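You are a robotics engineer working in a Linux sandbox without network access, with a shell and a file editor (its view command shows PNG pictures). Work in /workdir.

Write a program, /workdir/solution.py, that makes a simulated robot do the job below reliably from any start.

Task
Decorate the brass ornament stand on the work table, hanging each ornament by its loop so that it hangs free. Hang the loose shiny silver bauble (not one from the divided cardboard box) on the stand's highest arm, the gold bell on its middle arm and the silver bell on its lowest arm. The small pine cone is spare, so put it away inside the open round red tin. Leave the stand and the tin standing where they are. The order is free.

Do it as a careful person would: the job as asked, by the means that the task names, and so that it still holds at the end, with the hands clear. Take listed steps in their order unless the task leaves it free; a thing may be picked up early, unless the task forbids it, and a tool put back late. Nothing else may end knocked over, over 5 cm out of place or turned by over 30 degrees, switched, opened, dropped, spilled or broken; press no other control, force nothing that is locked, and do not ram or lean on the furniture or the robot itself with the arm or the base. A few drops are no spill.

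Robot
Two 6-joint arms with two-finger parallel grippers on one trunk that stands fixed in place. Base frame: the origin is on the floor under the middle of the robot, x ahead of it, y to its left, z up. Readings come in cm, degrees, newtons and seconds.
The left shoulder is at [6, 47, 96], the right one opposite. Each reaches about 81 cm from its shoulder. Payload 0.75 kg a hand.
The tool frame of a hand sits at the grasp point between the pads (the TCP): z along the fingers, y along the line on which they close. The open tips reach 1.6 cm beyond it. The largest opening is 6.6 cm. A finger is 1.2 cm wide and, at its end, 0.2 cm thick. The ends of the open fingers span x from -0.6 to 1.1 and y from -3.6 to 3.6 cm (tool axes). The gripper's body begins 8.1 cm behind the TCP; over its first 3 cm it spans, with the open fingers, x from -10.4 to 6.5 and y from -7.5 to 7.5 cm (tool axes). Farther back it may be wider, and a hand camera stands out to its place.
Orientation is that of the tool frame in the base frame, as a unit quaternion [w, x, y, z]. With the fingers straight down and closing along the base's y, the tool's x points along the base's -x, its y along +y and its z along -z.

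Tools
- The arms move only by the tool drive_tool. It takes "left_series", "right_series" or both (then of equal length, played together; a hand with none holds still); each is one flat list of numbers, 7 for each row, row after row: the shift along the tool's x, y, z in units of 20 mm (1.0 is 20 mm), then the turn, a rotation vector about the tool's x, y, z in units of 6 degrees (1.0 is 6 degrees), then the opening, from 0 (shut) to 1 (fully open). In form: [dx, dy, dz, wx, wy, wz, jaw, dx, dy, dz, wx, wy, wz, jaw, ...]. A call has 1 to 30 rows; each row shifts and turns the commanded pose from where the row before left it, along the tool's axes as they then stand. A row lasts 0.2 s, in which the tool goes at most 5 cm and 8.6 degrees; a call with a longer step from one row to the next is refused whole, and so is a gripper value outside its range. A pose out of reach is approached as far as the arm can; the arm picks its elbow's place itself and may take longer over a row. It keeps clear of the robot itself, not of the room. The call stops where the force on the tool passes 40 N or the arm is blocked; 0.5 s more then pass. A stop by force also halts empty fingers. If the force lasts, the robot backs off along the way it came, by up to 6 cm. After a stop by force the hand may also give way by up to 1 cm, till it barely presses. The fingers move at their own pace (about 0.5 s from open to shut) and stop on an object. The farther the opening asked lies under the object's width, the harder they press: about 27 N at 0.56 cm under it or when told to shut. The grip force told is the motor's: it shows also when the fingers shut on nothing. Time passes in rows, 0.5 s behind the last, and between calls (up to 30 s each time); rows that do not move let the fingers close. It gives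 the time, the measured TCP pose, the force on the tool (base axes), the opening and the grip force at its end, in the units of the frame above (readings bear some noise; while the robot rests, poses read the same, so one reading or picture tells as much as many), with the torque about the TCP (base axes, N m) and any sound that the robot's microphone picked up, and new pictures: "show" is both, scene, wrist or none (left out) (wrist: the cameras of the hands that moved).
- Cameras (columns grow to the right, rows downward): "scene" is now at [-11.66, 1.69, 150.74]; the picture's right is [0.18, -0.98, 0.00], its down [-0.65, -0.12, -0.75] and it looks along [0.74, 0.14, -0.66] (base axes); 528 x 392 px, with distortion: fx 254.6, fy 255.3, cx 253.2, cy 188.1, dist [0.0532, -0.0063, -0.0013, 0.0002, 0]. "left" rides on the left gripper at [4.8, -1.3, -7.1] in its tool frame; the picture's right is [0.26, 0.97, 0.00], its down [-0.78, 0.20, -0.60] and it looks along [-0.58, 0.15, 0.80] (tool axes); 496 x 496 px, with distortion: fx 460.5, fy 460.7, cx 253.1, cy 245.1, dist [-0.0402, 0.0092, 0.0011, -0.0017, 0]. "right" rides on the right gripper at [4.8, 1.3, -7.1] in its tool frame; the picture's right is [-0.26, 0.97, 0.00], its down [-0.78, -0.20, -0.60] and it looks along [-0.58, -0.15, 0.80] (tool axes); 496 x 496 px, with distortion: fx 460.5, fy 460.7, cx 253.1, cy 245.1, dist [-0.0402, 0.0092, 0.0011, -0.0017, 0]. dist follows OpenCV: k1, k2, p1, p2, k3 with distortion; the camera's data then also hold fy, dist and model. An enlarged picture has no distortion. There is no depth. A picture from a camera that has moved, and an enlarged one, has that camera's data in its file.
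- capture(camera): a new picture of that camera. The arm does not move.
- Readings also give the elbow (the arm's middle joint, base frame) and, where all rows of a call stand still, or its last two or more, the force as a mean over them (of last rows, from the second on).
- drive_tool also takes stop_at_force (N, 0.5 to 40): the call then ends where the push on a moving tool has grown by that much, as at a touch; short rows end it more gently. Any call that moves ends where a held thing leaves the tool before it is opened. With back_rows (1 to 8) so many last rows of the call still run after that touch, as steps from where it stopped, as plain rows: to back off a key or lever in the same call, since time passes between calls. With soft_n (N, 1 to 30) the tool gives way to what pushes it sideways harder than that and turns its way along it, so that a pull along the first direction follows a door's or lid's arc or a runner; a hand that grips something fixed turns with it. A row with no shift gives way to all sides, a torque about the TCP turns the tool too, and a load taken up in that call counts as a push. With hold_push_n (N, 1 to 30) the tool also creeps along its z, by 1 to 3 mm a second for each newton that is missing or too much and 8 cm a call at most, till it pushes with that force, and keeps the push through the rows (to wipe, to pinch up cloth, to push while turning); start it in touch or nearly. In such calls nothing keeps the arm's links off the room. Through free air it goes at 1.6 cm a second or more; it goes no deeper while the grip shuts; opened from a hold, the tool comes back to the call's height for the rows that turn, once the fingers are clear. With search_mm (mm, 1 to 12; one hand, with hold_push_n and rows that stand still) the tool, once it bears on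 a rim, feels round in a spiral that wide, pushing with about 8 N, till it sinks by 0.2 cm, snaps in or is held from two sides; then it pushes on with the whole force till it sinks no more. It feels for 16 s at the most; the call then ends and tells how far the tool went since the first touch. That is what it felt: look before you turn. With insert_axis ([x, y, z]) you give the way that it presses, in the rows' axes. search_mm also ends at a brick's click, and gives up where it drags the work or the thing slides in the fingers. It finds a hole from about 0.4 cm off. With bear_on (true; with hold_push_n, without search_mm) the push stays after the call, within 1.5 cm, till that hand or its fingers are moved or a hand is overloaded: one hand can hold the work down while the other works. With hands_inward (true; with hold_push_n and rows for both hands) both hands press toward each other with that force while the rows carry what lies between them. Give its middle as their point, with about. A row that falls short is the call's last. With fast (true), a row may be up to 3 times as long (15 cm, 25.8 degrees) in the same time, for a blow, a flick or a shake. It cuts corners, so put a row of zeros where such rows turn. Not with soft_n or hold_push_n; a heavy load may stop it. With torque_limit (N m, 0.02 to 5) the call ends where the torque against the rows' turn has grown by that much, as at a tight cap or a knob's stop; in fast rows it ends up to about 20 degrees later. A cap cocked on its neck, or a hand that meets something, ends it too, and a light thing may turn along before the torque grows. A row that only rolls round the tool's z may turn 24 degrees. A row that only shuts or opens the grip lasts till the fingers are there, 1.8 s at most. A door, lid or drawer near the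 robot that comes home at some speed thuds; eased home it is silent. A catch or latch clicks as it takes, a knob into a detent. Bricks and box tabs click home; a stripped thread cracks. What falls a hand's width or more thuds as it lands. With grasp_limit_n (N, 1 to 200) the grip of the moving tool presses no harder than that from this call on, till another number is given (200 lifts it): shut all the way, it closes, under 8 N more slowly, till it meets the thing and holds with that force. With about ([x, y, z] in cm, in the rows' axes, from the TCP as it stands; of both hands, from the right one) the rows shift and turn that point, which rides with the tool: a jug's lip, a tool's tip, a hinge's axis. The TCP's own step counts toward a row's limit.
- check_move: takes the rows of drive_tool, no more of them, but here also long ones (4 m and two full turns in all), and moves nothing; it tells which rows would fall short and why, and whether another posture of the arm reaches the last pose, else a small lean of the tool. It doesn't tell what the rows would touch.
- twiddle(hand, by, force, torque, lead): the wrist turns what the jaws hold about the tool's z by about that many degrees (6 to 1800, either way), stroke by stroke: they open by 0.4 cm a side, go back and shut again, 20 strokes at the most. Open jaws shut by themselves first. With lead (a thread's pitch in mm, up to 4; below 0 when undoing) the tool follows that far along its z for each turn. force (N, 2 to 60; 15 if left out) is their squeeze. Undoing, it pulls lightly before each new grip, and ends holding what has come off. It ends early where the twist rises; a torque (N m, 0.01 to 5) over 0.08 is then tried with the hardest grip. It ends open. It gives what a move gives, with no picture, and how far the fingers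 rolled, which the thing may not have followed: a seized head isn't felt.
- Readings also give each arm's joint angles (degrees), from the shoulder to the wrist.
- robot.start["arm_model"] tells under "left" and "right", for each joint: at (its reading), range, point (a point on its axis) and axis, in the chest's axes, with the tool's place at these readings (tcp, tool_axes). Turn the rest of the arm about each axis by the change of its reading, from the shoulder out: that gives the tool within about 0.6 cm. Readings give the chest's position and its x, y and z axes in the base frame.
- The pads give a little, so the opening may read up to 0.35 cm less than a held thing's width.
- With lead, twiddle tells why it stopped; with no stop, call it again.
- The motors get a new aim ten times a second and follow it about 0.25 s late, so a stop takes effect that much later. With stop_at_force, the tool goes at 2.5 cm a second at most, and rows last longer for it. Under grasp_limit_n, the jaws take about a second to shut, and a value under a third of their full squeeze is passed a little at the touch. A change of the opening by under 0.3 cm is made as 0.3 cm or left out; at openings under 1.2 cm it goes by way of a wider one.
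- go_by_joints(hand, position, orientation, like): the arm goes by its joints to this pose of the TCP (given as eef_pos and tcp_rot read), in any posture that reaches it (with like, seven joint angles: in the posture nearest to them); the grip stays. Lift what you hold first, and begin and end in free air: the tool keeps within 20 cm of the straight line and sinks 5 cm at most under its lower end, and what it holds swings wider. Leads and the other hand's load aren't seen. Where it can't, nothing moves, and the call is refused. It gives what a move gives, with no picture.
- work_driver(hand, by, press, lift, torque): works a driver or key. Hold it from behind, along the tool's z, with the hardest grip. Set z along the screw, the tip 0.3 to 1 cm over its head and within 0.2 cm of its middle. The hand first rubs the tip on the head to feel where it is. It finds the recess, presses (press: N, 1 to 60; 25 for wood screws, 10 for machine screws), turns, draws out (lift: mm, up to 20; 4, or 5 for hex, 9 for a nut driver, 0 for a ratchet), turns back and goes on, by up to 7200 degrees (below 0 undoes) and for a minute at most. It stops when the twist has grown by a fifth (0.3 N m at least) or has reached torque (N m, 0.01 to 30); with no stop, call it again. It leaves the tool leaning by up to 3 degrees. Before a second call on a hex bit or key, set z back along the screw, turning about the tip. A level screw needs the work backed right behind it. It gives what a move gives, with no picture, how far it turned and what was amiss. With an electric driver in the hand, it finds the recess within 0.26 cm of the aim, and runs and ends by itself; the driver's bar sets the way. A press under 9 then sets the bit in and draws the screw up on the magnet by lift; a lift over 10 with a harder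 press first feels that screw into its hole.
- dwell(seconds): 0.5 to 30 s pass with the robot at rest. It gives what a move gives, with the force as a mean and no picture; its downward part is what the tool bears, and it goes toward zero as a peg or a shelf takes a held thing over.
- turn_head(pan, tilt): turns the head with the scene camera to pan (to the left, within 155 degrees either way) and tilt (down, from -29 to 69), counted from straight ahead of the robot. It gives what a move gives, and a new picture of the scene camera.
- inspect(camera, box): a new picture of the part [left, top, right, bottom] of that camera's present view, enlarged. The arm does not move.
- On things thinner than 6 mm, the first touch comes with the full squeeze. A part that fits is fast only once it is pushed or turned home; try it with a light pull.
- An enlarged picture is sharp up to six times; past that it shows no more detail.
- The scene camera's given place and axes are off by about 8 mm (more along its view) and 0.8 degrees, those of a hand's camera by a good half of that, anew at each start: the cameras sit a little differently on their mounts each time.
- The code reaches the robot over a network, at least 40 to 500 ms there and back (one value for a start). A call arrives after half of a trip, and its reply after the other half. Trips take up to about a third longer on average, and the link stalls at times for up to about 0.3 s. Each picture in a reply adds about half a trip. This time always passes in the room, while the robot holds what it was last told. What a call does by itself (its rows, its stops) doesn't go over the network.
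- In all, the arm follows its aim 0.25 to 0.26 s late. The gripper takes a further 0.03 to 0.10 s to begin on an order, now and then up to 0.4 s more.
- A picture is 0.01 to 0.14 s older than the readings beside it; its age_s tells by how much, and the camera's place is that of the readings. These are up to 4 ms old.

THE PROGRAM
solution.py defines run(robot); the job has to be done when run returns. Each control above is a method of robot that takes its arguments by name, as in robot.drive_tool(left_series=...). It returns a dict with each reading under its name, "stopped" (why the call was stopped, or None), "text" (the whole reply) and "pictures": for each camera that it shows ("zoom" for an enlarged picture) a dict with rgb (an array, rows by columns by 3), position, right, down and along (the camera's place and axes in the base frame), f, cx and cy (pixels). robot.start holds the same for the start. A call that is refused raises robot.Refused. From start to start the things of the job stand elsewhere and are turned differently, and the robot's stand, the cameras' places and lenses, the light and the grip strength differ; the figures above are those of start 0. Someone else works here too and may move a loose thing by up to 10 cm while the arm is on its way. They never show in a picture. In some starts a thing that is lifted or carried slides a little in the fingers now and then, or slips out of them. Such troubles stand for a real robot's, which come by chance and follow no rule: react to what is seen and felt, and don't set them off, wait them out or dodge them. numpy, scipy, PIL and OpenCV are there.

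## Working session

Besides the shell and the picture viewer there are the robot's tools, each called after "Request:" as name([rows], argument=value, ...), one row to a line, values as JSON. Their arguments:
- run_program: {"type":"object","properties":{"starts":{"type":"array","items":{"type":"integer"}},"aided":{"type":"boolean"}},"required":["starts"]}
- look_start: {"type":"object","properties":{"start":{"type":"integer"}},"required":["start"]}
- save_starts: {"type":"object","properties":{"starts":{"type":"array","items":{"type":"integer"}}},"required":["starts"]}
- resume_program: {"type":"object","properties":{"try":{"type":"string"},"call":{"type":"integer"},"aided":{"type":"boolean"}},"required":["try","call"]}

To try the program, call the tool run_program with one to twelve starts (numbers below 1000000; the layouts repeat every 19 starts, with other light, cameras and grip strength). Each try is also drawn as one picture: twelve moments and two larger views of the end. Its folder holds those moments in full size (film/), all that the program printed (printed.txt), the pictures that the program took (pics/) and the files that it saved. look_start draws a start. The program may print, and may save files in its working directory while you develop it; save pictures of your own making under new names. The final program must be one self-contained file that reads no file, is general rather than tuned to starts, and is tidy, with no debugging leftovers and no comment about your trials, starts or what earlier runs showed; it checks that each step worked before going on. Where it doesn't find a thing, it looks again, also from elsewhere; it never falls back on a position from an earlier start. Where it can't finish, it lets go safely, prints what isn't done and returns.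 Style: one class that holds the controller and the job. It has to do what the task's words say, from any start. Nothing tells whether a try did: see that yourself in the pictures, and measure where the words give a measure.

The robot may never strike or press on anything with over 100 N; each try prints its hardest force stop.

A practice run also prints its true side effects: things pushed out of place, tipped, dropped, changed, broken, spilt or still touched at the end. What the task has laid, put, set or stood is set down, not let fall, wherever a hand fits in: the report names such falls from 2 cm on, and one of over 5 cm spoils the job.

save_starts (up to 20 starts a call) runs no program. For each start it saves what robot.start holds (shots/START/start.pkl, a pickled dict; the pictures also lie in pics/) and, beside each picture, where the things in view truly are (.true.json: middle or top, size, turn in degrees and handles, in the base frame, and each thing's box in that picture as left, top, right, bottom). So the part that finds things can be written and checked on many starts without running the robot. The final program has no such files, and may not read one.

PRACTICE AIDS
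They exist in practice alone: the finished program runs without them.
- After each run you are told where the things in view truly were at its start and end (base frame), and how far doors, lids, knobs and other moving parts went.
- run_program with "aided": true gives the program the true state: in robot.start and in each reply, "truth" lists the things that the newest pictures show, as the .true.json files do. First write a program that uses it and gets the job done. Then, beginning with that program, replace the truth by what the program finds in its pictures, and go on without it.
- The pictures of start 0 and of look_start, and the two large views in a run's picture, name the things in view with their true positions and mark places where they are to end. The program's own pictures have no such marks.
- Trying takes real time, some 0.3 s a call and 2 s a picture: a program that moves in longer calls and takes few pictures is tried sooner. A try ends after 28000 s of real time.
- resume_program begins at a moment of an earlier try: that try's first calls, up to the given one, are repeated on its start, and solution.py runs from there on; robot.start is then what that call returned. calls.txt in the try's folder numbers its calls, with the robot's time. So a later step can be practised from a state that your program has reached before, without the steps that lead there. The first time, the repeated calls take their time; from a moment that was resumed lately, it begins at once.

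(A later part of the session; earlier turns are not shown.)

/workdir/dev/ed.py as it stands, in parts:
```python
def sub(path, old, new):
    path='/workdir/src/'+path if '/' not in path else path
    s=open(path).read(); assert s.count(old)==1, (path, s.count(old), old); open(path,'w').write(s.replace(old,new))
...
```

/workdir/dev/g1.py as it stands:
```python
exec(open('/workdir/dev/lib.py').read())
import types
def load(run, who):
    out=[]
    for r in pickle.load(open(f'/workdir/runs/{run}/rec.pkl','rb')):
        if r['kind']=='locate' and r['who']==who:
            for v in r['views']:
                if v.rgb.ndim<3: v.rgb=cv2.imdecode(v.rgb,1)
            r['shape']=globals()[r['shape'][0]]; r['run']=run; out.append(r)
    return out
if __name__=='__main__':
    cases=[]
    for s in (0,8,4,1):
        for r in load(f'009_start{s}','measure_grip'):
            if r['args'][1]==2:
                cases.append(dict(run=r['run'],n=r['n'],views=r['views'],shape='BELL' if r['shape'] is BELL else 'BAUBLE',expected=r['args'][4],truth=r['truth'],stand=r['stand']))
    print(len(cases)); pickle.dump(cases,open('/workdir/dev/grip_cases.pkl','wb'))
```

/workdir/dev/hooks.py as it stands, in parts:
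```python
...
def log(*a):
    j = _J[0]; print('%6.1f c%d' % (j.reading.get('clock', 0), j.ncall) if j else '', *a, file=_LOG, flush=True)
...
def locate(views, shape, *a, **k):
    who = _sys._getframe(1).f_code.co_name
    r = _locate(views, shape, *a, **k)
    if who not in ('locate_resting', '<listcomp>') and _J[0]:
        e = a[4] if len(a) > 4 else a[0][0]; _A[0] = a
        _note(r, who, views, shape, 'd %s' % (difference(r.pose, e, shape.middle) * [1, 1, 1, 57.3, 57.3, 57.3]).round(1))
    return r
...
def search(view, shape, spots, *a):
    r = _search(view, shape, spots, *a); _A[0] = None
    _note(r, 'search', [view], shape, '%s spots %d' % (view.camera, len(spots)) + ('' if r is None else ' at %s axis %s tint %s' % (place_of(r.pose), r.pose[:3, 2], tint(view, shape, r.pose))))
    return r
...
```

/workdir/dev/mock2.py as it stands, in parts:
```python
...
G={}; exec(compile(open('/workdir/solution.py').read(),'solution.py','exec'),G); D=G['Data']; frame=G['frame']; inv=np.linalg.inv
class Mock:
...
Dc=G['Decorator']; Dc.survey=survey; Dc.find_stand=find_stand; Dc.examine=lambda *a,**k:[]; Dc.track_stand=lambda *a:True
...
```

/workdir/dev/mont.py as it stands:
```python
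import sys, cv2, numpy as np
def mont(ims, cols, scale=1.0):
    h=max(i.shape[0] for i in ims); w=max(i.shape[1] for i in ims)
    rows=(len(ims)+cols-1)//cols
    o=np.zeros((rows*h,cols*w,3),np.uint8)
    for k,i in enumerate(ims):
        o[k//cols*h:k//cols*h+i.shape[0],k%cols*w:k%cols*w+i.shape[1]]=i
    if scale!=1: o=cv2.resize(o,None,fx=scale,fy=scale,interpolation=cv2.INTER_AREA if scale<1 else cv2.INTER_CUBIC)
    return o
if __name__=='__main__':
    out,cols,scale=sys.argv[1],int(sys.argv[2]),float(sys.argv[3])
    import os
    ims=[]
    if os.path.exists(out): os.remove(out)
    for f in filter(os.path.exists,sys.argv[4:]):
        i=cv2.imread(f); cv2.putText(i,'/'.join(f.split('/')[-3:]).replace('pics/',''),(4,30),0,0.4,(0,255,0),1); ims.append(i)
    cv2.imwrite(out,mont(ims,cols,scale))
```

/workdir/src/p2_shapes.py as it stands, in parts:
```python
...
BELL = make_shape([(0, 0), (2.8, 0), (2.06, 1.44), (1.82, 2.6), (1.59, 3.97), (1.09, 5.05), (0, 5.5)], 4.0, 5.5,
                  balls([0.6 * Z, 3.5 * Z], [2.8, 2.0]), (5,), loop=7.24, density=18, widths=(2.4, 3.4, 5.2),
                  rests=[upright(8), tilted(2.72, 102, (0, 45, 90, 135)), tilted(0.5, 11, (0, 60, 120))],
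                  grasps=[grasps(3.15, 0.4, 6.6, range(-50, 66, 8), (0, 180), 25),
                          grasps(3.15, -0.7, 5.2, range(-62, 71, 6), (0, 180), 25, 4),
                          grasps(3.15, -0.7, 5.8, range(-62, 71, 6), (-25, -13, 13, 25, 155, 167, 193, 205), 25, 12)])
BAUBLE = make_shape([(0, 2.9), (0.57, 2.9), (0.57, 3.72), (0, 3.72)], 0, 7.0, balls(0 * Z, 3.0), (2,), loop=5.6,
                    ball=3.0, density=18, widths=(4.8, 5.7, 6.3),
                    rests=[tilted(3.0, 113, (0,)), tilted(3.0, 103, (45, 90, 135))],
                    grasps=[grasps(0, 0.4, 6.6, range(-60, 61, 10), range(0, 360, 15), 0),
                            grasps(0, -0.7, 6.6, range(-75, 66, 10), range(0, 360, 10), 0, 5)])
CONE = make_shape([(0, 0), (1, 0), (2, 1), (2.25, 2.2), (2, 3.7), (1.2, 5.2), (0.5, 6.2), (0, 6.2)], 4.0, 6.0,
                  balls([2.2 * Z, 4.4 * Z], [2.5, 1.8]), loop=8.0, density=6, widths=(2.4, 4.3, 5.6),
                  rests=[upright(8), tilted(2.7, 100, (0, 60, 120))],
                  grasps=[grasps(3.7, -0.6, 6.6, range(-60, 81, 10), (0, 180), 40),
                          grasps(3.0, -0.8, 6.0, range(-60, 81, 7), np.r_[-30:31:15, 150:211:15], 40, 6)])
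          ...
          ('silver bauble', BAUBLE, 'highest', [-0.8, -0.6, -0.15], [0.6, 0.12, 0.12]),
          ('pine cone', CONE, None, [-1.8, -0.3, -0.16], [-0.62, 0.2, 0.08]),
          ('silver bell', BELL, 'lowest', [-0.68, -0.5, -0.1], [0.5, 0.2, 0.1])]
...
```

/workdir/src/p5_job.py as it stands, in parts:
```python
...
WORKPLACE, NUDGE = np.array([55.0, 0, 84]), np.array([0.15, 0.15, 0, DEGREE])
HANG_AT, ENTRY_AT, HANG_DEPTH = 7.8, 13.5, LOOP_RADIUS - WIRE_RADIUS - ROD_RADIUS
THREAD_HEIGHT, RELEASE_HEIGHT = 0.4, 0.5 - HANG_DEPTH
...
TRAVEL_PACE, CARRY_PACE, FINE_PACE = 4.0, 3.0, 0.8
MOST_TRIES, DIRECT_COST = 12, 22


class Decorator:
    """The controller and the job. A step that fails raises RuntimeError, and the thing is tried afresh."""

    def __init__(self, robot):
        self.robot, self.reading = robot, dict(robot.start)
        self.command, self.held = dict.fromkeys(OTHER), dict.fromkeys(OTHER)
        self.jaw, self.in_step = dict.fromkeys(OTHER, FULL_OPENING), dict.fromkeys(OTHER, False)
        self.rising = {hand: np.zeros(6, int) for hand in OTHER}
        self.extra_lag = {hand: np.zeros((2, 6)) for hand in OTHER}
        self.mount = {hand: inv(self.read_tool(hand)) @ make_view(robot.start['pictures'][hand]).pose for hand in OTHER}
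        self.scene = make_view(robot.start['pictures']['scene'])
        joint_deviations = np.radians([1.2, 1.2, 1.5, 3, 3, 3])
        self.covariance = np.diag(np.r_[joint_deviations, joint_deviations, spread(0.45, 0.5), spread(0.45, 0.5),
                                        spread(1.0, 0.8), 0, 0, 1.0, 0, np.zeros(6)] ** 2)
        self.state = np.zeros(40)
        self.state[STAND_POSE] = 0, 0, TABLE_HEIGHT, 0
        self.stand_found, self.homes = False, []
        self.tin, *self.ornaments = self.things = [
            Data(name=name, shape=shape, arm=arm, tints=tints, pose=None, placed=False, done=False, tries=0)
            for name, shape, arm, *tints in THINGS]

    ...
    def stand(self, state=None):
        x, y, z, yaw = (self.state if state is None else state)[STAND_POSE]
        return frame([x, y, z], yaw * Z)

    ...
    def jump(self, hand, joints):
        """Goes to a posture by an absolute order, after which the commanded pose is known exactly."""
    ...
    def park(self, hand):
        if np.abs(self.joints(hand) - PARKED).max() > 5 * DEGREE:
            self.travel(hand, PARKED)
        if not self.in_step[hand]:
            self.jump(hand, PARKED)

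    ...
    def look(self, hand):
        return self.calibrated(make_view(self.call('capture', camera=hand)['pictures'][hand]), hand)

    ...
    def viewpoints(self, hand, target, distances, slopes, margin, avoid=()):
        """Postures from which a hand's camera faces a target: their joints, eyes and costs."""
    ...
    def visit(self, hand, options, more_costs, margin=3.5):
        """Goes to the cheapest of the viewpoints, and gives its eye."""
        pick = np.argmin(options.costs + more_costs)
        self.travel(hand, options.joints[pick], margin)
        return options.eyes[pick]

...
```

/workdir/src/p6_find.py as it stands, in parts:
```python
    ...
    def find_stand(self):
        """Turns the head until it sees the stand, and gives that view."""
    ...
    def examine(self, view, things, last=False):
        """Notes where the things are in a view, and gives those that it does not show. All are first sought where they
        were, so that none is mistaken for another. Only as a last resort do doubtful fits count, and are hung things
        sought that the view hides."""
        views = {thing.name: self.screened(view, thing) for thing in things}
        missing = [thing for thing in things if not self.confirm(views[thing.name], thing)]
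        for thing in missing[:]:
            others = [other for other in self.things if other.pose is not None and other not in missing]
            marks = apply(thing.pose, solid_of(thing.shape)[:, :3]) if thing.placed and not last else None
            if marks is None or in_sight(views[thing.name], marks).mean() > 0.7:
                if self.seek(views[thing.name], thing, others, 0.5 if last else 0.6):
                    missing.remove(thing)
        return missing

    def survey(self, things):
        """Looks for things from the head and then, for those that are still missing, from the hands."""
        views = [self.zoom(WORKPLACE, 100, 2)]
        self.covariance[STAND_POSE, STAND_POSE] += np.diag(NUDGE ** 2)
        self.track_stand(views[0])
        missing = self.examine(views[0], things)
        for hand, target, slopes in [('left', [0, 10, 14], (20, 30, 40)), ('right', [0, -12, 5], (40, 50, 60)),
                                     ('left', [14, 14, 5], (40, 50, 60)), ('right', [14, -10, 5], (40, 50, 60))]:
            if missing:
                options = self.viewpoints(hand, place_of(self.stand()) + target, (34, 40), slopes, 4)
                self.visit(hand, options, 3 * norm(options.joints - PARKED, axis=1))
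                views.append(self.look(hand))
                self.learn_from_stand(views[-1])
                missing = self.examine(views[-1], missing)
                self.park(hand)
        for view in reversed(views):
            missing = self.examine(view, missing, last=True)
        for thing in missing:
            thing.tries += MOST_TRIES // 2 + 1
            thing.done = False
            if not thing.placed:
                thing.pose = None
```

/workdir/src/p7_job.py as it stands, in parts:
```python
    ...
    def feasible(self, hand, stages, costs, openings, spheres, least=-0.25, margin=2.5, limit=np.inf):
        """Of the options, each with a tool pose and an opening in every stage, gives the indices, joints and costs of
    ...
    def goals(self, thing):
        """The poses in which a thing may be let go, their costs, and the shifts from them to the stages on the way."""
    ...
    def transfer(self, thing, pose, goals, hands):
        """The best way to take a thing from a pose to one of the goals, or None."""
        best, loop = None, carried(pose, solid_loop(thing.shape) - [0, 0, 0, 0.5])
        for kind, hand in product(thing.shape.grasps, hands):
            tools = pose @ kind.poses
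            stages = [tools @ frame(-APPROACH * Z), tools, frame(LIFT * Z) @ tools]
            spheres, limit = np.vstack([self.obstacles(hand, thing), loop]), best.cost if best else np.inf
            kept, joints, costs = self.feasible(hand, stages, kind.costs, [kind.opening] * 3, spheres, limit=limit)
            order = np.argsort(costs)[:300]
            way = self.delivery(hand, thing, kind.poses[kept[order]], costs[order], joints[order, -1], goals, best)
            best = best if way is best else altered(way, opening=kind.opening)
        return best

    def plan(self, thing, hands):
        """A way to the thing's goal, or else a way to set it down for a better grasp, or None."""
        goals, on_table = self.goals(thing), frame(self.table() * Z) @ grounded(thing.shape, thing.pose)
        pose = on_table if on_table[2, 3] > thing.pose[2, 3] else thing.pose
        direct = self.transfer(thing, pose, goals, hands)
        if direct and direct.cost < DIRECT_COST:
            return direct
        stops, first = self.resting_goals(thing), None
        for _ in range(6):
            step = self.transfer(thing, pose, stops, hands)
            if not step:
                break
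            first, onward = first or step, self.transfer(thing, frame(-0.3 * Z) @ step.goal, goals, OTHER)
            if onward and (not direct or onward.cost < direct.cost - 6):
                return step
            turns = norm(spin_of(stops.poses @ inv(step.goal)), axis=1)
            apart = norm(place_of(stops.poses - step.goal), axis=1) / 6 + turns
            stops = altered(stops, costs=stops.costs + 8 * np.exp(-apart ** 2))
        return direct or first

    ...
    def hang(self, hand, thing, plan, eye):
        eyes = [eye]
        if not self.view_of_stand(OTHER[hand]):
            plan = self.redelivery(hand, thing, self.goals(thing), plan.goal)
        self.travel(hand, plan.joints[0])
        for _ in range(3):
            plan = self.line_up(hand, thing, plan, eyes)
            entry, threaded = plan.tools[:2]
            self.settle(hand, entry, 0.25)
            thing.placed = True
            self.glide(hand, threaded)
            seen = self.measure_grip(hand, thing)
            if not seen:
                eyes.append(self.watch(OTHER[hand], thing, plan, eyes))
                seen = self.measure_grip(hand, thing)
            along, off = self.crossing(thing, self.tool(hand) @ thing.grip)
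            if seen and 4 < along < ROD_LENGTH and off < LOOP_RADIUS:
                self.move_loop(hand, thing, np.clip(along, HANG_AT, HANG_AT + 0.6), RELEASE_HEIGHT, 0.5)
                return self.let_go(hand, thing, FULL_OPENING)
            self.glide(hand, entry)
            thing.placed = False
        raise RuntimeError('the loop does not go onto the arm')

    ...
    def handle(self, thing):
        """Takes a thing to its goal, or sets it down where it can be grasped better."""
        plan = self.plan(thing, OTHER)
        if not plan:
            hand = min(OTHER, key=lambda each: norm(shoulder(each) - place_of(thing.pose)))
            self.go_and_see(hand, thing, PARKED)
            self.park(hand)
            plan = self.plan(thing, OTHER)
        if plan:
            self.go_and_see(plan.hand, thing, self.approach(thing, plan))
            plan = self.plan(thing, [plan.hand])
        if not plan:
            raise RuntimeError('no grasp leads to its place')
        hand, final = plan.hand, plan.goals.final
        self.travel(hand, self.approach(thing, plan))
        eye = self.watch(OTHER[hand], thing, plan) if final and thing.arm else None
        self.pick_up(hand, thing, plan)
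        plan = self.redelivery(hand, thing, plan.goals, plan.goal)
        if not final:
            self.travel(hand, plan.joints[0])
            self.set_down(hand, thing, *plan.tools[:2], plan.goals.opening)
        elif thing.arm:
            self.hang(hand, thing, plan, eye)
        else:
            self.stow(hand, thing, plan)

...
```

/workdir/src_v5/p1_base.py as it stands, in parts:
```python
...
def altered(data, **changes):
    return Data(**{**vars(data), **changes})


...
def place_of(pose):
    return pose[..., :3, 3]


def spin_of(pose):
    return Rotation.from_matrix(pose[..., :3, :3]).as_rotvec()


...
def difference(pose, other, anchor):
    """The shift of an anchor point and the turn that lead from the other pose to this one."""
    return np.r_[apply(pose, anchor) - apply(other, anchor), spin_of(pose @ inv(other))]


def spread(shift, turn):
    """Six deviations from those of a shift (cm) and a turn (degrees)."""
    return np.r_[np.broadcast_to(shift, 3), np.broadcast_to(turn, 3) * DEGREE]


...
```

```bash
cd /workdir && cat dev/lib.py | head -40; cat dev/hooks.py | head -120
```

```text
import sys,pickle,time,glob,json; sys.path.insert(0,'/workdir/dev')
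exec(''.join(open(f).read() for f in sorted(glob.glob('/workdir/src/p[1-4]*.py'))))
from mont import mont
np.set_printoptions(linewidth=200,suppress=True,precision=2)
def overlay(r,k=0,size=330):
    v=r.parts[k]; sc=size/len(v.rgb)
    im=cv2.resize(np.clip(v.rgb,0,255).astype(np.uint8)[...,::-1],(size,size),interpolation=cv2.INTER_CUBIC if sc>1 else cv2.INTER_AREA).copy()
    _,u,n,w,vis=drawn(v,r.shape,r.pose)
    for s in(-1,1):
        for x,o in zip((u+s*n*w[:,None]+.5)*sc-.5,vis):
            if np.abs(x).max()<1e4: cv2.circle(im,tuple(int(t) for t in np.round(x*8)),4,(255,255,0) if o else (0,0,255),-1,shift=3)
    cv2.putText(im,'%.2f w%.2f s%.2f'%(r.share,r.wire_share,r.seen),(3,size-5),0,.45,(0,255,0),1)
    return im
NAMES={'gold bell ornament':'gold bell','silver bell ornament':'silver bell','shiny silver bauble':'silver bauble','pine cone ornament':'pine cone','round tin':'tin'}
def true_poses(truth):
    T={o['name']:o for o in truth}; out={}
    for k,n in NAMES.items():
        if k in T:
            o=T[k]; P=frame(o['centre'],np.radians(o['yaw'])*Z)@about(X,np.radians(o['tilt']))
            out[n]=P@frame(-Z*(2.3 if 'bauble' in k else o['size'][2]/2))
    if 'top arm of the stand' in T:
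        o=T['top arm of the stand']; a=np.radians(o['yaw']-90); out['stand']=frame(o['top'],a*Z)@frame([-7,0,-33.2])
    return out


# ======== dev only
import pickle as _pk, time as _tm, traceback as _tb, threading as _th, os as _os
_LOG = open('log.txt', 'w'); _REC = []; _N = [0]; _J = [None]; _T0 = _tm.time()
np.set_printoptions(linewidth=200, suppress=True, precision=2)
def log(*a):
    j = _J[0]; print('%6.1f c%d' % (j.reading.get('clock', 0), j.ncall) if j else '', *a, file=_LOG, flush=True)
_NAMES={'gold bell ornament':'gold bell','silver bell ornament':'silver bell','shiny silver bauble':'silver bauble','pine cone ornament':'pine cone','round tin':'tin'}
def true_poses(truth):
    T={o['name']:o for o in truth}; out={}
    for k,n in _NAMES.items():
        if k in T:
            o=T[k]; P=frame(o['centre'],np.radians(o['yaw'])*Z)@about(X,np.radians(o['tilt']))
            out[n]=P@frame(-Z*(2.3 if 'bauble' in k else o['size'][2]/2))
    if 'top arm of the stand' in T:
        o=T['top arm of the stand']; a=np.radians(o['yaw']-90); out['stand']=frame(o['top'],a*Z)@frame([-7,0,-33.2])
    return out
def overlay(r,k=0,size=330):
    v=r.parts[k]; sc=size/len(v.rgb)
    im=cv2.resize(np.clip(v.rgb,0,255).astype(np.uint8)[...,::-1],(size,size),interpolation=cv2.INTER_CUBIC if sc>1 else cv2.INTER_AREA).copy()
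    _,u,n,w,vis=drawn(v,r.shape,r.pose)
    for x,o in list(zip((u+.5)*sc-.5,vis))[::2]:
        if np.abs(x).max()<1e4: cv2.circle(im,tuple(int(t) for t in np.round(x*8)),6,(255,255,0) if o else (0,0,255),-1,shift=3)
    cv2.putText(im,'%.2f w%.2f s%.2f'%(r.share,r.wire_share,r.seen),(3,size-5),0,.45,(0,255,0),1)
    return im
import sys as _sys
def _note(r, who, views, shape, extra=''):
    _N[0] += 1
    if r is not None and who != 'learn_from_fingers':
        for i in range(len(r.parts)):
            im = overlay(r, i); cv2.putText(im, '%d %s c%d' % (_N[0], who, _J[0].ncall), (3, 14), 0, .45, (0, 255, 0), 1); cv2.imwrite('o%03d_%d_%s.jpg' % (_N[0], i, who), im)
    name = [n for n in ('STAND','BELL','BAUBLE','CONE','TIN') if globals()[n] is shape]
    log('  locate', _N[0], who, *name, 'NONE' if r is None else 'share %.2f wire %.2f seen %.2f n %d' % (r.share, r.wire_share, r.seen, len(views)), extra)
    if who != 'learn_from_fingers':
        for v in views:
            if not hasattr(v, 'png'): v.png = cv2.imencode('.png', v.rgb)[1]
        _REC.append(dict(kind='locate', n=_N[0], who=who, views=[Data(**dict(vars(v), rgb=v.png)) for v in views], shape=name, pose=None if r is None else r.pose, truth=dict(_J[0].truth), stand=_J[0].stand(), args=_A[0]))
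_A = [None]
_locate, _locate_resting, _search = locate, locate_resting, search
def locate(views, shape, *a, **k):
    who = _sys._getframe(1).f_code.co_name
    r = _locate(views, shape, *a, **k)
    if who not in ('locate_resting', '<listcomp>') and _J[0]:
        e = a[4] if len(a) > 4 else a[0][0]; _A[0] = a
        _note(r, who, views, shape, 'd %s' % (difference(r.pose, e, shape.middle) * [1, 1, 1, 57.3, 57.3, 57.3]).round(1))
    return r
def locate_resting(view, shape, *a):
    who = _sys._getframe(1).f_code.co_name
    r = _locate_resting(view, shape, *a); _A[0] = a
    if who != 'search': _note(r, who, [view], shape, 'at %s axis %s' % (place_of(r.pose), r.pose[:3, 2]))
    return r
def search(view, shape, spots, *a):
    r = _search(view, shape, spots, *a); _A[0] = None
    _note(r, 'search', [view], shape, '%s spots %d' % (view.camera, len(spots)) + ('' if r is None else ' at %s axis %s tint %s' % (place_of(r.pose), r.pose[:3, 2], tint(view, shape, r.pose))))
    return r
def _wrap(name, after=None, before=None):
    f = getattr(Decorator, name)
    def g(self, *a, **k):
        b = before(self, *a, **k) if before else None
        try:
            r = f(self, *a, **k)
        except RuntimeError as e:
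            log('  !!', name, e); raise
        if after: after(self, r, b, *a, **k)
        return r
    setattr(Decorator, name, g)
def _called(self, r, b, control, **k):
    self.ncall += 1
    if r.get('truth'):
        for n, P in true_poses(r['truth']).items():
            if n in self.truth and norm(place_of(P) - place_of(self.truth[n])) > 0.7 and not any(t and t.name == n for t in self.held.values()): log('  TRUTH', n, place_of(self.truth[n]).round(1), '->', place_of(P).round(1), P[:3, 2])
            self.truth[n] = P
    if r.get('stopped'): log('  STOPPED', control, r['stopped'], '|', r['text'][:300].replace('\n', ' '))
    r.pop('text', None)
_wrap('call', _called)
def _followed(self, r, b, hand, path, pace, *a):
    g = np.atleast_2d(path)[-1]; q = self.joints(hand)
    _REC.append(dict(kind='follow', hand=hand, start=b, goal=g, q=q, cmd=self.command[hand], rising=self.rising[hand].copy(), pace=pace))
    log('    follow', hand, pace, 'dq', np.degrees(g - b).round(1), 'err', np.degrees(q - g), 'tcp', place_of(self.tool(hand)) - place_of(self.tool(hand, g)), 'w %.2f' % self.opening(hand))
_wrap('follow', _followed, lambda self, hand, *a: self.joints(hand))
_wrap('learn', lambda self, r, b, view, found, *a: log('  learn', view.camera, r, 'offs', np.degrees(self.state[OFFSETS[view.camera]]) if view.camera in OTHER else '', 'mount', self.state[MOUNTS[view.camera]] * [1, 1, 1, 57.3, 57.3, 57.3], 'stand', self.state[STAND_POSE] * [1, 1, 1, 57.3]))
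def _planned(self, r, b, thing, hands):
    if not r: return log('plan', thing.name, 'NONE', place_of(thing.pose), thing.pose[:3, 2])
    p, final = r, r.goals.final; t = thing.pose @ p.grasp; g = p.tools[-2]
    hp = lambda t: 'head %.0f pitch %.0f yz %.2f xz %.2f' % (np.degrees(np.arctan2(t[1, 2], t[0, 2])), -np.degrees(np.arcsin(t[2, 2])), t[2, 1], t[2, 0])
    log('plan', thing.name, p.hand, final, 'cost %.1f' % p.cost, '| pick', hp(t), '| goal', hp(g), 'tilt %.0f' % np.degrees(np.arccos(min(1, p.goal[2, 2]))), 'yaw %.0f' % np.degrees(np.arcsin((self.stand() @ ARMS[thing.arm])[:3, 0] @ p.goal[:3, 0])) if thing.arm else '', 'hold', place_of(p.grasp).round(1), 'q', np.degrees(self.joints_for(p.hand, t)).round(), np.degrees(p.joints[-2]).round(), 'cpu %.1f' % (_tm.process_time() - b))
_wrap('plan', _planned, lambda *a: _tm.process_time())
_wrap('set_jaw', lambda self, r, b, hand, o: log('  jaw', hand, o, '->', self.opening(hand), self.reading[hand + '_grip_force']))
_wrap('measure_grip', lambda self, r, b, hand, thing: log('  grip', r, 'change', difference(thing.grip, b, thing.shape.loop * Z) * [1, 1, 1, 57.3, 57.3, 57.3], 'loop in arm', apply(inv(self.stand() @ ARMS[thing.arm]) @ self.tool(hand) @ thing.grip, thing.shape.loop * Z)), lambda self, hand, thing: thing.grip)
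_wrap('watch', lambda self, r, b, hand, *a: log('  watch', hand, r - place_of(self.stand())))
_wrap('survey', lambda self, r, b, things: log('surveyed', [(t.name, 'done' if t.done else 'placed' if t.placed else None if t.pose is None else 'err %.1f' % norm(place_of(self.stand() @ inv(self.truth['stand']) @ self.truth[t.name]) - place_of(t.pose)) if t.name in self.truth and 'stand' in self.truth else 'seen') for t in things]))
for _n in ('handle', 'pick_up', 'hang', 'stow', 'let_go', 'put_back', 'calibrate', 'set_down', 'travel', 'glide'):
    _wrap(_n, None, (lambda n: lambda self, *a, **k: log(n, *[getattr(x, 'name', x) for x in a if isinstance(x, str) or hasattr(x, 'name')]) if n not in ('travel', 'glide') else None)(_n))
_init = Decorator.__init__
def _new_init(self, robot):
    self.ncall = 0; self.truth = true_poses(robot.start.get('truth') or []); _init(self, robot); _J[0] = self
Decorator.__init__ = _new_init
_run = run
def run(robot):
    def bite():
        print('WATCHDOG', flush=True); _pk.dump(_REC, open('rec.pkl', 'wb')); _os._exit(3)
    t = _th.Timer(4000, bite); t.daemon = True; t.start()
    try:
        _run(robot)
    except Exception:
        log(_tb.format_exc()); print(_tb.format_exc()[-400:])
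    finally:
        t.cancel(); _pk.dump(_REC, open('rec.pkl', 'wb')); log('end real %.0f cpu %.0f' % (_tm.time() - _T0, _tm.process_time()))
```

```bash
cd /workdir && cat > dev/pk1.py <<'EOF'
__name__='x'; exec(open('/workdir/dev/g1.py').read())
import os
runs=sorted(d for d in os.listdir('runs') if d[:3] in sys.argv[1].split(','))
rows=[]
for run in runs:
    if not os.path.exists(f'runs/{run}/rec.pkl'): continue
    for r in load(run,'pick_up'):
        a=r['args']; sh=r['shape']; v=r['views']; p0=a[0][0]
        out=[]
        for sg in (3,1.0,0.6,0.4):
            f=locate(v,sh,a[0],1.5,sh.density,spread([sg,sg,0.25],2))
            out.append((difference(f.pose,p0,sh.middle)[:3],f.share))
        rows.append((run,r['n'],out))
        d=[norm(o[0]-out[0][0]) for o in out]
        if max(d)>0.25 or norm(out[0][0])>0.7:
            print(run,r['n'],'bell' if sh is BELL else 'baub' if sh is BAUBLE else 'cone',' | '.join('%.2f s%.2f d%.2f'%(norm(o[0]),o[1],e) for o,e in zip(out,d)),flush=True)
print(len(rows))
for k in range(1,4):
    d=np.array([norm(o[k][0]-o[0][0]) for _,_,o in rows]); print(k,np.percentile(d,[50,90,99]), np.mean([o[k][1]-o[0][1] for _,_,o in rows]))
EOF
(OMP_NUM_THREADS=1 timeout 550 python3 dev/pk1.py 018 > v/pk18.txt 2>&1 &) ; OMP_NUM_THREADS=1 timeout 550 python3 dev/pk1.py 016,017 > v/pk16.txt 2>&1; sleep 5; cat v/pk18.txt v/pk16.txt
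```

```text
018_start137 28 bell 1.63 s0.62 d0.00 | 1.21 s0.59 d0.43 | 1.19 s0.58 d0.45 | 1.16 s0.59 d0.48
018_start137 36 bell 1.75 s0.64 d0.00 | 0.38 s0.62 d1.54 | 0.39 s0.62 d1.53 | 0.42 s0.62 d1.49
018_start137 44 bell 1.81 s0.64 d0.00 | 1.73 s0.63 d0.07 | 1.46 s0.63 d0.35 | 1.24 s0.62 d0.57
018_start140 28 bell 0.47 s0.60 d0.00 | 0.40 s0.60 d0.10 | 0.34 s0.58 d0.26 | 0.58 s0.57 d0.79
018_start141 44 baub 0.26 s0.64 d0.00 | 0.26 s0.64 d0.00 | 0.25 s0.64 d0.01 | 0.05 s0.59 d0.30
018_start143 29 bell 0.62 s0.69 d0.00 | 0.59 s0.69 d0.03 | 0.52 s0.70 d0.10 | 0.34 s0.68 d0.28
104
1 [0.   0.03 0.42] -0.00022154335967494935
2 [0.01 0.05 0.44] -0.0010184016852406196
3 [0.01 0.1  0.79] -0.0021626390465809063
016_start125 44 baub 0.49 s0.66 d0.00 | 0.69 s0.55 d0.29 | 0.62 s0.55 d0.23 | 0.50 s0.54 d0.24
016_start131 28 bell 0.39 s0.70 d0.00 | 0.37 s0.70 d0.04 | 0.34 s0.70 d0.08 | 0.28 s0.66 d0.33
016_start133 56 bell 1.73 s0.29 d0.00 | 1.72 s0.29 d0.06 | 1.72 s0.28 d0.07 | 1.71 s0.28 d0.14
016_start134 91 cone 0.74 s0.58 d0.00 | 0.75 s0.58 d0.03 | 0.75 s0.58 d0.01 | 0.75 s0.59 d0.02
017_start119 28 bell 0.41 s0.68 d0.00 | 0.33 s0.66 d0.10 | 0.30 s0.66 d0.14 | 0.23 s0.64 d0.28
122
1 [0.01 0.03 0.18] -0.0008608425416546425
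2 [0.01 0.07 0.19] -0.0014678499694648483
3 [0.01 0.15 0.28] -0.002965986610032227
```

```bash
cd /workdir && cp -r src src_v6 && cat > v/e1.py <<'EOF'
import sys; sys.path.insert(0,'/workdir/dev')
from ed import sub
sub('src/p1_base.py', '''def spread(shift, turn):''', '''def likeness(poses, other, width):
    """From 1 for poses like the other one to 0 for those far from it; `width` is a turn, which 6 cm weigh as 1."""
    apart = norm(place_of(poses - other), axis=1) / 6 + norm(spin_of(poses @ inv(other)), axis=1)
    return np.exp(-(apart / width) ** 2)


def spread(shift, turn):''')
sub('src/p7_job.py', '''            turns = norm(spin_of(stops.poses @ inv(step.goal)), axis=1)
            apart = norm(place_of(stops.poses - step.goal), axis=1) / 6 + turns
            stops = altered(stops, costs=stops.costs + 8 * np.exp(-apart ** 2))
''', '''            stops = altered(stops, costs=stops.costs + 8 * likeness(stops.poses, step.goal, 1))
''')
sub('src/p7_job.py', '''        """The best way to take a thing from a pose to one of the goals, or None."""''',
 '''        """The best way to take a thing from a pose to one of the goals, or None. Grasps already tried are dear."""''')
sub('src/p7_job.py', '''            kept, joints, costs = self.feasible(hand, stages, kind.costs, [kind.opening] * 3, spheres, limit=limit)
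''', '''            costs = kind.costs + sum(6 * likeness(tools, tool, 0.45) for tool in thing.grasped)
            kept, joints, costs = self.feasible(hand, stages, costs, [kind.opening] * 3, spheres, limit=limit)
''')
sub('src/p7_job.py', '''        hand, final = plan.hand, plan.goals.final
''', '''        hand, final = plan.hand, plan.goals.final
        thing.grasped.append(thing.pose @ plan.grasp)
''')
sub('src/p5_job.py', '''pose=None, placed=False, done=False, tries=0)
''', '''pose=None, placed=False, done=False, tries=0, grasped=[])
''')
sub('src/p2_shapes.py', "[-1.8, -0.3, -0.16], [-0.62, 0.2, 0.08]", "[-1.8, -0.4, -0.2], [-0.48, 0.2, 0.12]")
sub('src/p6_find.py', '''        for thing in missing[:]:
''', '''        for thing in sorted(missing, key=lambda each: each.shape is CONE):
''')
EOF
python3 v/e1.py; awk 'length>120' src/*.py; grep -h "search CONE share" runs/01[3468]_*/log.txt | sed 's/.*share/share/' | awk '{print}' | sed 's/spots.*tint//' | sort -k9 | awk '{print $2,$9,$10,$11,$12,$13}' | tr -d '[]' | awk '{printf "%s %s %s %s %s; ", $1,$2,$3,$4,$5}'; echo; grep -h "search BELL share" runs/01[3468]_*/log.txt | sed 's/.*share/share/' | sed 's/spots.*tint//' | tr -d '[]' | awk '$11<0.2{printf "%s %s %s %s %s; ", $2,$9,$10,$11,$12}'
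```

```text
0.79 scene -0.65 -0.07 -0.05; 0.69 scene -0.68 -0.03 -0.03; 0.75 scene -0.69 -0.03 -0.04; 0.79 scene -0.72 -0.03 -0.04; 0.75 scene -0.73 -0.01 -0.03; 0.77 scene -0.73 -0.01 -0.03; 0.75 scene -0.75 -0.03 -0.04; 0.74 scene -0.76 -0.06 -0.05; 0.75 scene -0.77 -0.02 -0.04; 0.75 scene -0.81 -0.02 -0.04; 0.77 scene -0.81 -0.03 -0.05; 0.78 scene -0.82 -0.02 -0.04; 0.79 scene -0.85 -0.01 -0.04; 0.79 scene -0.85 -0.01 -0.04; 0.73 scene -0.85 -0.04 -0.05; 0.79 scene -0.86 -0.03 -0.04; 0.81 scene -0.87 0.01 -0.04; 0.81 scene -0.87 -0.01 -0.04; 0.76 scene -0.88 -0.03 -0.04; 0.79 scene -0.88 -0.03 -0.05; 0.77 scene -0.89 -0.01 -0.04; 0.75 scene -0.89 -0.06 -0.05; 0.76 scene -0.9 -0.02 -0.04; 0.77 scene -0.9 -0.02 -0.04; 0.76 scene -0.9 -0.03 -0.04; 0.76 scene -0.91 -0. -0.04; 0.77 scene -0.91 -0.01 -0.04; 0.81 scene -0.91 -0.01 -0.04; 0.78 scene -0.91 -0.02 -0.04; 0.79 scene -0.91 -0.02 -0.04; 0.77 scene -0.91 -0.03 -0.04; 0.76 scene -0.92 -0.01 -0.04; 0.80 scene -0.92 -0.04 -0.05; 0.77 scene -0.93 0.01 -0.04; 0.80 scene -0.93 0.02 -0.04; 0.75 scene -0.94 -0.03 -0.05; 0.81 scene -0.95 -0. -0.04; 0.76 scene -0.96 0. -0.04; 0.74 scene -0.96 -0. -0.04; 0.80 scene -0.96 -0. -0.04; 0.79 scene -0.96 -0.01 -0.04; 0.80 scene -0.96 -0.02 -0.05; 0.74 scene -0.96 -0.03 -0.05; 0.78 scene -0.97 0.02 -0.03; 0.79 scene -0.97 -0.01 -0.04; 0.81 scene -0.98 -0.01 -0.04; 0.80 scene -0.99 0.01 -0.04; 0.79 scene -1. 0.01 -0.04; 0.79 scene -1.02 -0.01 -0.04; 0.79 scene -1.02 -0.01 -0.04; 0.65 scene -1.09 -0.02 -0.05; 0.71 scene -1.1 -0.02 -0.05; 0.75 scene -1.2 0.03 -0.04; 
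0.71 scene -0.29 0.04 -0.01; 0.76 scene -0.31 0.04 -0.01; 0.66 scene -0.33 0.03 -0.01; 0.70 scene -0.3 0.02 -0.02; 0.63 scene -0.31 0.05 0.; 0.74 scene -0.36 0.04 -0.; 0.71 scene -0.33 0.03 -0.01; 0.72 scene -0.37 0.05 -0.01; 0.78 scene -0.3 0.05 -0.; 0.63 scene -0.21 0.01 -0.01; 0.66 scene -0.34 0.04 -0.01; 0.65 scene -0.31 0.04 -0.01; 0.64 scene -0.36 0.03 -0.02; 0.66 scene -0.33 0.02 -0.02; 0.76 scene -0.3 0.02 -0.01; 0.70 scene -0.3 0. -0.02; 0.69 scene -0.36 0.03 -0.01; 0.67 scene -0.33 0.04 -0.; 0.62 scene -0.34 0.01 -0.01; 0.75 scene -0.33 0.04 -0.01; 0.69 scene -0.27 0.03 -0.01; 0.70 scene -0.39 0.04 -0.01; 0.68 scene -0.28 0.02 -0.02; 0.71 scene -0.31 0.04 -0.; 0.75 scene -0.33 0.04 -0.01; 0.71 scene -0.36 0.03 0.; 0.68 scene -0.36 0.03 -0.; 0.63 scene -0.4 0.04 -0.01; 0.73 scene -0.36 0.06 -0.; 0.79 scene -0.33 0.04 -0.; 0.61 scene -0.33 0.05 -0.01; 0.63 scene -0.33 0.05 -0.01; 0.70 scene -0.36 0.04 -0.01; 0.75 scene -0.32 0.04 -0.01; 0.71 scene -0.34 0.04 -0.02; 0.76 scene -0.39 0.04 -0.01; 0.80 scene -0.29 0.03 -0.01; 0.72 scene -0.25 0.04 0.; 0.61 scene -0.23 0.03 -0.01; 0.61 scene -0.23 0.03 -0.01; 0.69 scene -0.39 0.03 -0.; 0.69 scene -0.34 0.03 -0.; 0.65 scene -0.32 0.02 -0.01; 0.74 scene -0.31 0.06 0.01; 0.73 scene -0.36 0.04 0.; 0.77 scene -0.34 0.04 -0.01; 0.71 scene -0.27 0.03 -0.01; 0.69 scene -0.39 0.05 -0.01; 0.70 scene -0.3 0.04 -0.01; 0.64 scene -0.29 0.02 -0.01; 0.74 scene -0.39 0.06 0.; 0.60 scene -0.3 0.02 -0.02; 0.61 scene -0.3 0.02 -0.02; 0.61 scene -0.3 0.02 -0.02; 0.67 scene -0.37 0.04 -0.01; 0.72 scene -0.29 0.02 -0.01; 
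```

```bash
cd /workdir && python3 - <<'EOF'
import glob,re,collections
T=collections.defaultdict(list)
for f in sorted(glob.glob('runs/01[0-8]_*/log.txt')):
    s=int(re.search(r'start(\d+)',f).group(1))
    for l in open(f):
        if 'search CONE share' in l and 'scene' in l:
            t=re.search(r'tint \[(.*)\]',l)
            if t: T[s%19].append((s,float(t.group(1).split()[0]))); break
for k in sorted(T): print(k,sorted(set(T[k])))
EOF
ls shots | wc -l; ls dev
```

```text
0 [(38, -0.93), (57, -0.95), (114, -0.9), (133, -0.96)]
1 [(39, -1.06), (58, -0.94), (115, -1.02), (134, -1.0)]
2 [(21, -0.89), (21, -0.88), (40, -0.84), (59, -0.92), (116, -0.91), (135, -0.91)]
3 [(22, -0.88), (41, -0.87), (117, -0.85), (136, -0.85)]
4 [(42, -0.76), (118, -0.65), (137, -0.75)]
5 [(24, -0.75), (43, -0.73), (100, -0.72), (119, -0.74), (119, -0.73), (138, -0.77)]
6 [(25, -0.73), (44, -0.71), (101, -0.69), (120, -0.68)]
7 [(26, -0.97), (45, -0.91), (102, -0.92), (121, -0.96), (140, -0.96)]
8 [(46, -0.98), (103, -0.96), (122, -0.94), (141, -0.93)]
9 [(28, -0.91), (47, -0.87), (104, -0.93), (123, -0.91), (142, -0.86)]
10 [(29, -0.88), (48, -0.81), (105, -0.92), (124, -0.81), (143, -0.96)]
11 [(49, -0.98), (106, -1.02), (125, -0.98), (144, -0.81)]
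12 [(31, -0.95), (50, -0.88), (107, -0.97), (126, -0.99), (145, -0.96)]
13 [(51, -0.92), (108, -0.87), (127, -0.91), (146, -0.88)]
14 [(33, -0.91), (52, -0.82), (109, -0.82), (128, -0.97)]
15 [(34, -0.8), (53, -0.91), (110, -0.87), (129, -0.91)]
16 [(35, -0.89), (54, -0.92), (111, -0.91), (130, -0.89)]
17 [(36, -0.82), (55, -0.91), (112, -0.88), (131, -0.85)]
18 [(37, -0.84), (56, -0.87), (113, -0.89), (132, -0.9)]
19
an2.py
ba1.py
build.sh
collect.py
common.py
dog.py
drops.py
ed.py
exp1.py
exp2.py
exp3.py
g1.py
g2.py
g3.py
g4.py
g5.py
g6.py
g7.py
grip_cases.pkl
h1.py
head.py
hooks.py
kin0.py
kin1.py
layouts.json
lg.sh
lib.py
mc.py
mc2.py
mc3.py
mock.py
mock2.py
mock3.py
mock4.py
mont.py
nudge.py
pk1.py
s1.py
s2.py
s3.py
s4.py
s5.py
s6.py
t1.py
t2.py
t3.py
t4.py
t5.py
t6.py
t7.py
t8.py
truthsurvey.py
u1.py
u2.py
u3.py
vis.py
```

```bash
cd /workdir && cat dev/mock2.py; cat dev/mock4.py; sed -n 1,60p dev/mock.py
```

```text
"""kinematic mock with a fake locate, to test logic and planning"""
import sys,pickle,json,time,os,numpy as np,runpy
from scipy.spatial.transform import Rotation as Rot
os.makedirs('/tmp/mock',exist_ok=True); os.chdir('/tmp/mock')
G={}; exec(compile(open('/workdir/solution.py').read(),'solution.py','exec'),G); D=G['Data']; frame=G['frame']; inv=np.linalg.inv
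class Mock:
    class Refused(Exception): pass
    def __init__(s,n):
        s.start=pickle.load(open(f'/workdir/shots/{n}/start.pkl','rb')); s.truth=json.load(open(f'/workdir/shots/{n}/pics/000_scene.true.json'))['things']
        L=json.load(open('/workdir/dev/layouts.json'))[str(n)]; s.start['truth']=L
        s.T={h:frame(s.start[h+'_eef_pos'],Rot.from_quat(np.roll(s.start[h+'_tcp_rot'],-1)).as_rotvec()) for h in('left','right')}; s.w=dict(left=6.6,right=6.6); s.n=s.t=s.pics=0
    def reply(s):
        r=dict(s.start); r.pop('truth'); r['pictures']=dict(r['pictures'],zoom=r['pictures']['scene']); s.n+=1; r['clock']=s.t
        for h,T in s.T.items():
            r[h+'_eef_pos']=list(T[:3,3]); r[h+'_tcp_rot']=list(np.roll(Rot.from_matrix(T[:3,:3]).as_quat(),1)); r[h+'_gripper_width']=s.w[h]
        return r
    def go_by_joints(s,hand,position,orientation,like): s.T[hand]=frame(position,Rot.from_quat(np.roll(orientation,-1)).as_rotvec()); s.t+=3; return s.reply()
    def drive_tool(s,**k):
        for h in s.T:
            if h+'_series' in k:
                a=np.array(k[h+'_series']).reshape(-1,7); assert 1<=len(a)<=30; s.t+=len(a)*.2+.7
                for r in a:
                    assert np.linalg.norm(r[:3])<=2.5 and np.linalg.norm(r[3:6])*6<=8.6 and 0<=r[6]<=1,r
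                    s.T[h]=s.T[h]@frame(r[:3]*2,np.radians(r[3:6]*6))
                j=G['_J'][0]; near=min((t for t in j.ornaments if t.pose is not None),key=lambda t:np.linalg.norm(t.pose[:3,3]-s.T[h][:3,3]),default=None)
                if a[-1,6]>0: s.w[h]=a[-1,6]*6.6
                elif not j.held[h]: s.w[h]=np.mean(near.shape.widths)
        return s.reply()
    def inspect(s,**k): s.pics+=1; return s.reply()
    capture=inspect
    def __getattr__(s,n): return lambda **k: s.reply()
def fake(views,shape,guesses,reach,density,dev,expected=None,tries=4):
    pose=guesses[0] if expected is None else expected
    pts=G['apply'](pose,G['outline'](shape,G['apply'](inv(pose),views[0].pose[:3,3]))[0]); seen=G['in_sight'](views[0],pts).mean()
    G['log']('  seen %.2f'%seen,sys._getframe(1).f_code.co_name,len(views))
    return D(pose=pose,covariance=np.eye(6)*1e-4,shape=shape,share=.8,wire_share=.8,seen=seen if views[0].camera!='scene' else 1,score=.8)
G['locate']=fake
G['locate_resting']=lambda view,shape,spot,*a: fake([view],shape,[min((t.pose for t in G['_J'][0].things if t.pose is not None),key=lambda p:np.linalg.norm(G['apply'](p,shape.middle)[:2]-spot[:2]))],0,0,0)
def find_stand(self):
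    T=self.truth; S=T['stand']; self.state[G['STAND_POSE']]=[*S[:3,3],G['spin_of'](S)[2]]; self.stand_found=True
    for t in self.things: t.pose=T[t.name]
    exec(os.environ.get('SETUP',''),G,dict(j=self))
def survey(self,things):
    for t in self.things:
        if t.placed: t.done=True
Dc=G['Decorator']; Dc.survey=survey; Dc.find_stand=find_stand; Dc.examine=lambda *a,**k:[]; Dc.track_stand=lambda *a:True
if __name__=='__main__':
    for n in sys.argv[1:]:
        m=Mock(int(n)); t=time.time(); G['log']('=====',n); G['run'](m); print('mock',n,'calls',m.n,'pics',m.pics,'sim s',round(m.t),'cpu',round(time.time()-t,1),[t.name for t in G['_J'][0].ornaments if not t.done],flush=True)
import sys,os; args=sys.argv[1:]; __name__='x'
src=open('/workdir/dev/mock2.py').read().replace("open('/workdir/solution.py').read()","open('/workdir/solution.py').read().replace('0.6 * swing',os.environ.get('SW','0.6')+' * swing')").replace('/tmp/mock','/tmp/mock'+os.environ.get('SW',''))
exec(src)
f0=Dc.follow; out={}; p0=Dc.hang; st={}
def follow(self,hand,path,pace,*a):
    t=self.held[hand]
    if t and pace==G['CARRY_PACE']:
        P=G['links'](hand,np.vstack([self.joints(hand),path]))[2][:,:3,3]; m=P-self.stand()[:3,3]; e=m@[-.707,.707,0]
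        L=self.legs(hand,np.vstack([self.joints(hand),path]))
        if L.sum()>12: out.setdefault(t.name,[]).append('e%.0f L%.0f'%(e.max(),L.sum())+st.pop('g',''))
    return f0(self,hand,path,pace,*a)
def hang(self,hand,thing,p,eye):
    st['g']=' t%.0f y%.0f'%(np.degrees(np.arccos(min(1,p.goal[2,2]))),abs(np.degrees(np.arcsin((self.stand()@G['ARMS'][thing.arm])[:3,0]@p.goal[:3,0]))))
    return p0(self,hand,thing,p,eye)
Dc.follow=follow; Dc.hang=hang
t=time.time()
for n in args:
    G['run'](Mock(int(n)))
for k,v in out.items(): print(k,'|'.join(v))
print(round(time.time()-t))
import sys,pickle,json,time,numpy as np
from scipy.spatial.transform import Rotation as Rot
sys.path.insert(0,'/workdir/dev')
import kin1
class Mock:
    class Refused(Exception): pass
    def __init__(s,n):
        s.start=pickle.load(open(f'/workdir/shots/{n}/start.pkl','rb')); s.start['truth']=json.load(open(f'/workdir/shots/{n}/pics/000_scene.true.json'))['things']
        s.p={h:(np.array(s.start[h+'_eef_pos']),kin1.quat(s.start[h+'_tcp_rot'])) for h in('left','right')}; s.n=0; s.t=0; s.pics=0
    def reply(s):
        r=dict(s.start); r['pictures']=dict(r['pictures'],zoom=r['pictures']['scene']); s.n+=1
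        for h,(p,R) in s.p.items():
            r[h+'_eef_pos']=list(p); x=Rot.from_matrix(R).as_quat(); r[h+'_tcp_rot']=[x[3],*x[:3]]
            q=np.degrees(kin1.ik(h,p,R)); r[h+'_joint angles']=[q[0],q[1],0,*q[2:]]
        return r
    def drive_tool(s,**k):
        s.pics+=bool(k.get('show'))
        for h in s.p:
            if h+'_series' in k:
                a=np.array(k[h+'_series']).reshape(-1,7); assert 1<=len(a)<=30; p,R=s.p[h]; s.t+=len(a)*.2+.7
                for r in a:
                    assert np.linalg.norm(r[:3])<=2.5 and np.linalg.norm(r[3:6])*6<=8.6,r
                    p=p+R@r[:3]*2; R=R@kin1.rotvec(np.radians(r[3:6]*6))
                s.p[h]=(p,R)
        return s.reply()
    def inspect(s,**k): s.pics+=1; return s.reply()
    def __getattr__(s,n): return lambda **k: s.reply()
if __name__=='__main__':
    import runpy,os
    g=runpy.run_path('/workdir/solution.py'); os.chdir('/tmp')
    for n in sys.argv[1:]:
        m=Mock(int(n)); t=time.time(); g['run'](m); print('mock',n,'calls',m.n,'pics',m.pics,'sim s',round(m.t),'cpu',round(time.time()-t,1))
```

```bash
cd /workdir && cat > v/e2.py <<'EOF'
import sys; sys.path.insert(0,'/workdir/dev')
from ed import sub
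sub('src/p6_find.py', '''        for hand, target, slopes in [('left', [0, 10, 14], (20, 30, 40)), ('right', [0, -12, 5], (40, 50, 60)),
                                     ('left', [14, 14, 5], (40, 50, 60)), ('right', [14, -10, 5], (40, 50, 60))]:
            if missing:
                options = self.viewpoints(hand, place_of(self.stand()) + target, (34, 40), slopes, 4)
''', '''        for hand, target, slope in LOOKOUTS:
            if missing:
                options = self.viewpoints(hand, place_of(self.stand()) + target, (34, 40), slope + np.r_[-10, 0, 10], 4)
''')
sub('src/p5_job.py', '''MOST_TRIES, DIRECT_COST = 12, 22
''', '''MOST_TRIES, DIRECT_COST = 12, 22

# Looks for a missing thing: the hand, the place that it faces, counted from the stand, and its downward slope.
LOOKOUTS = [('left', [0, 10, 14], 30), ('right', [0, -12, 5], 50), ('left', [14, 14, 5], 50),
            ('right', [14, -10, 5], 50), ('right', [-15, -13, 3], 60), ('left', [-15, 13, 3], 60)]
''')
sub('src/p5_job.py', "7.8, 13.5", "7.7, 13.5")
sub('src/p7_job.py', "HANG_AT + 0.6", "HANG_AT + 0.5")
EOF
python3 v/e2.py; awk 'length>120' src/*.py; dev/build.sh hooks; cat > dev/mock5.py <<'EOF'
import sys,os; args=sys.argv[1:]; __name__='x'
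exec(open('/workdir/dev/mock2.py').read())
for n in args:
    m=Mock(int(n)); j=Dc(m); j.find_stand(); out=[]
    for h in j.jaw: j.jump(h,G['PARKED'])
    for hand,target,slope in G['LOOKOUTS']:
        try:
            o=j.viewpoints(hand,G['place_of'](j.stand())+target,(34,40),slope+np.r_[-10,0,10],4)
            j.visit(hand,o,3*np.linalg.norm(o.joints-G['PARKED'],axis=1)); v=j.look(hand)
            out.append('%d:%s'%(len(o.costs),''.join(t.name[0].upper() if t.name!='silver bauble' else 'B' for t in j.things if G['in_sight'](v,G['apply'](t.pose,G['solid_of'](t.shape)[:,:3])).all()))); j.park(hand)
        except RuntimeError as e: out.append(str(e))
    print(n,j.stand()[:2,3].round(),out,flush=True)
EOF
OMP_NUM_THREADS=1 timeout 500 python3 dev/mock5.py $(seq 0 18)
```

```text
1684 solution.py
0 [54. -1.] ['363:S', '374:BS', '121:G', '136:', '636:PS', '506:']
1 [61.  6.] ['353:G', '220:GBP', '77:G', '42:', '396:GBPS', '503:']
2 [61.  6.] ['353:GS', '219:B', '76:G', '40:G', '395:GBPS', '501:']
3 [54. -1.] ['364:GS', '374:BS', '121:G', '136:', '632:GPS', '505:']
4 [57.  2.] ['356:G', '314:S', '97:G', '82:', '530:PS', '506:']
5 [54. -1.] ['363:S', '374:S', '121:G', '136:', '636:GPS', '507:']
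6 [50. -5.] ['366:G', '408:BS', '140:G', '184:', '717:GPS', '497:']
7 [61.  6.] ['353:G', '221:B', '77:G', '42:G', '395:GBPS', '504:']
8 [61.  6.] ['353:', '219:BP', '76:G', '40:', '395:GBPS', '503:']
9 [54. -1.] ['364:S', '374:S', '121:G', '136:', '635:GPS', '507:']
10 [61.  6.] ['353:G', '220:BP', '77:G', '40:G', '395:GBPS', '502:']
11 [61.  6.] ['353:', '221:B', '77:G', '42:', '395:GBPS', '503:']
12 [57.  2.] ['357:GS', '314:', '97:G', '82:', '530:GPS', '506:']
13 [50. -5.] ['365:G', '407:BS', '141:G', '184:', '720:GPS', '497:S']
14 [61.  6.] ['353:G', '220:GBP', '76:G', '40:G', '395:GBPS', '500:']
15 [57.  2.] ['356:GS', '314:', '97:G', '82:', '529:PS', '507:']
16 [54. -1.] ['364:GS', '374:BS', '121:G', '136:', '635:GPS', '508:']
17 [61.  6.] ['353:G', '220:B', '77:G', '42:', '396:GBPS', '503:']
18 [61.  6.] ['353:G', '220:B', '76:G', '42:G', '395:GBPS', '502:']
```

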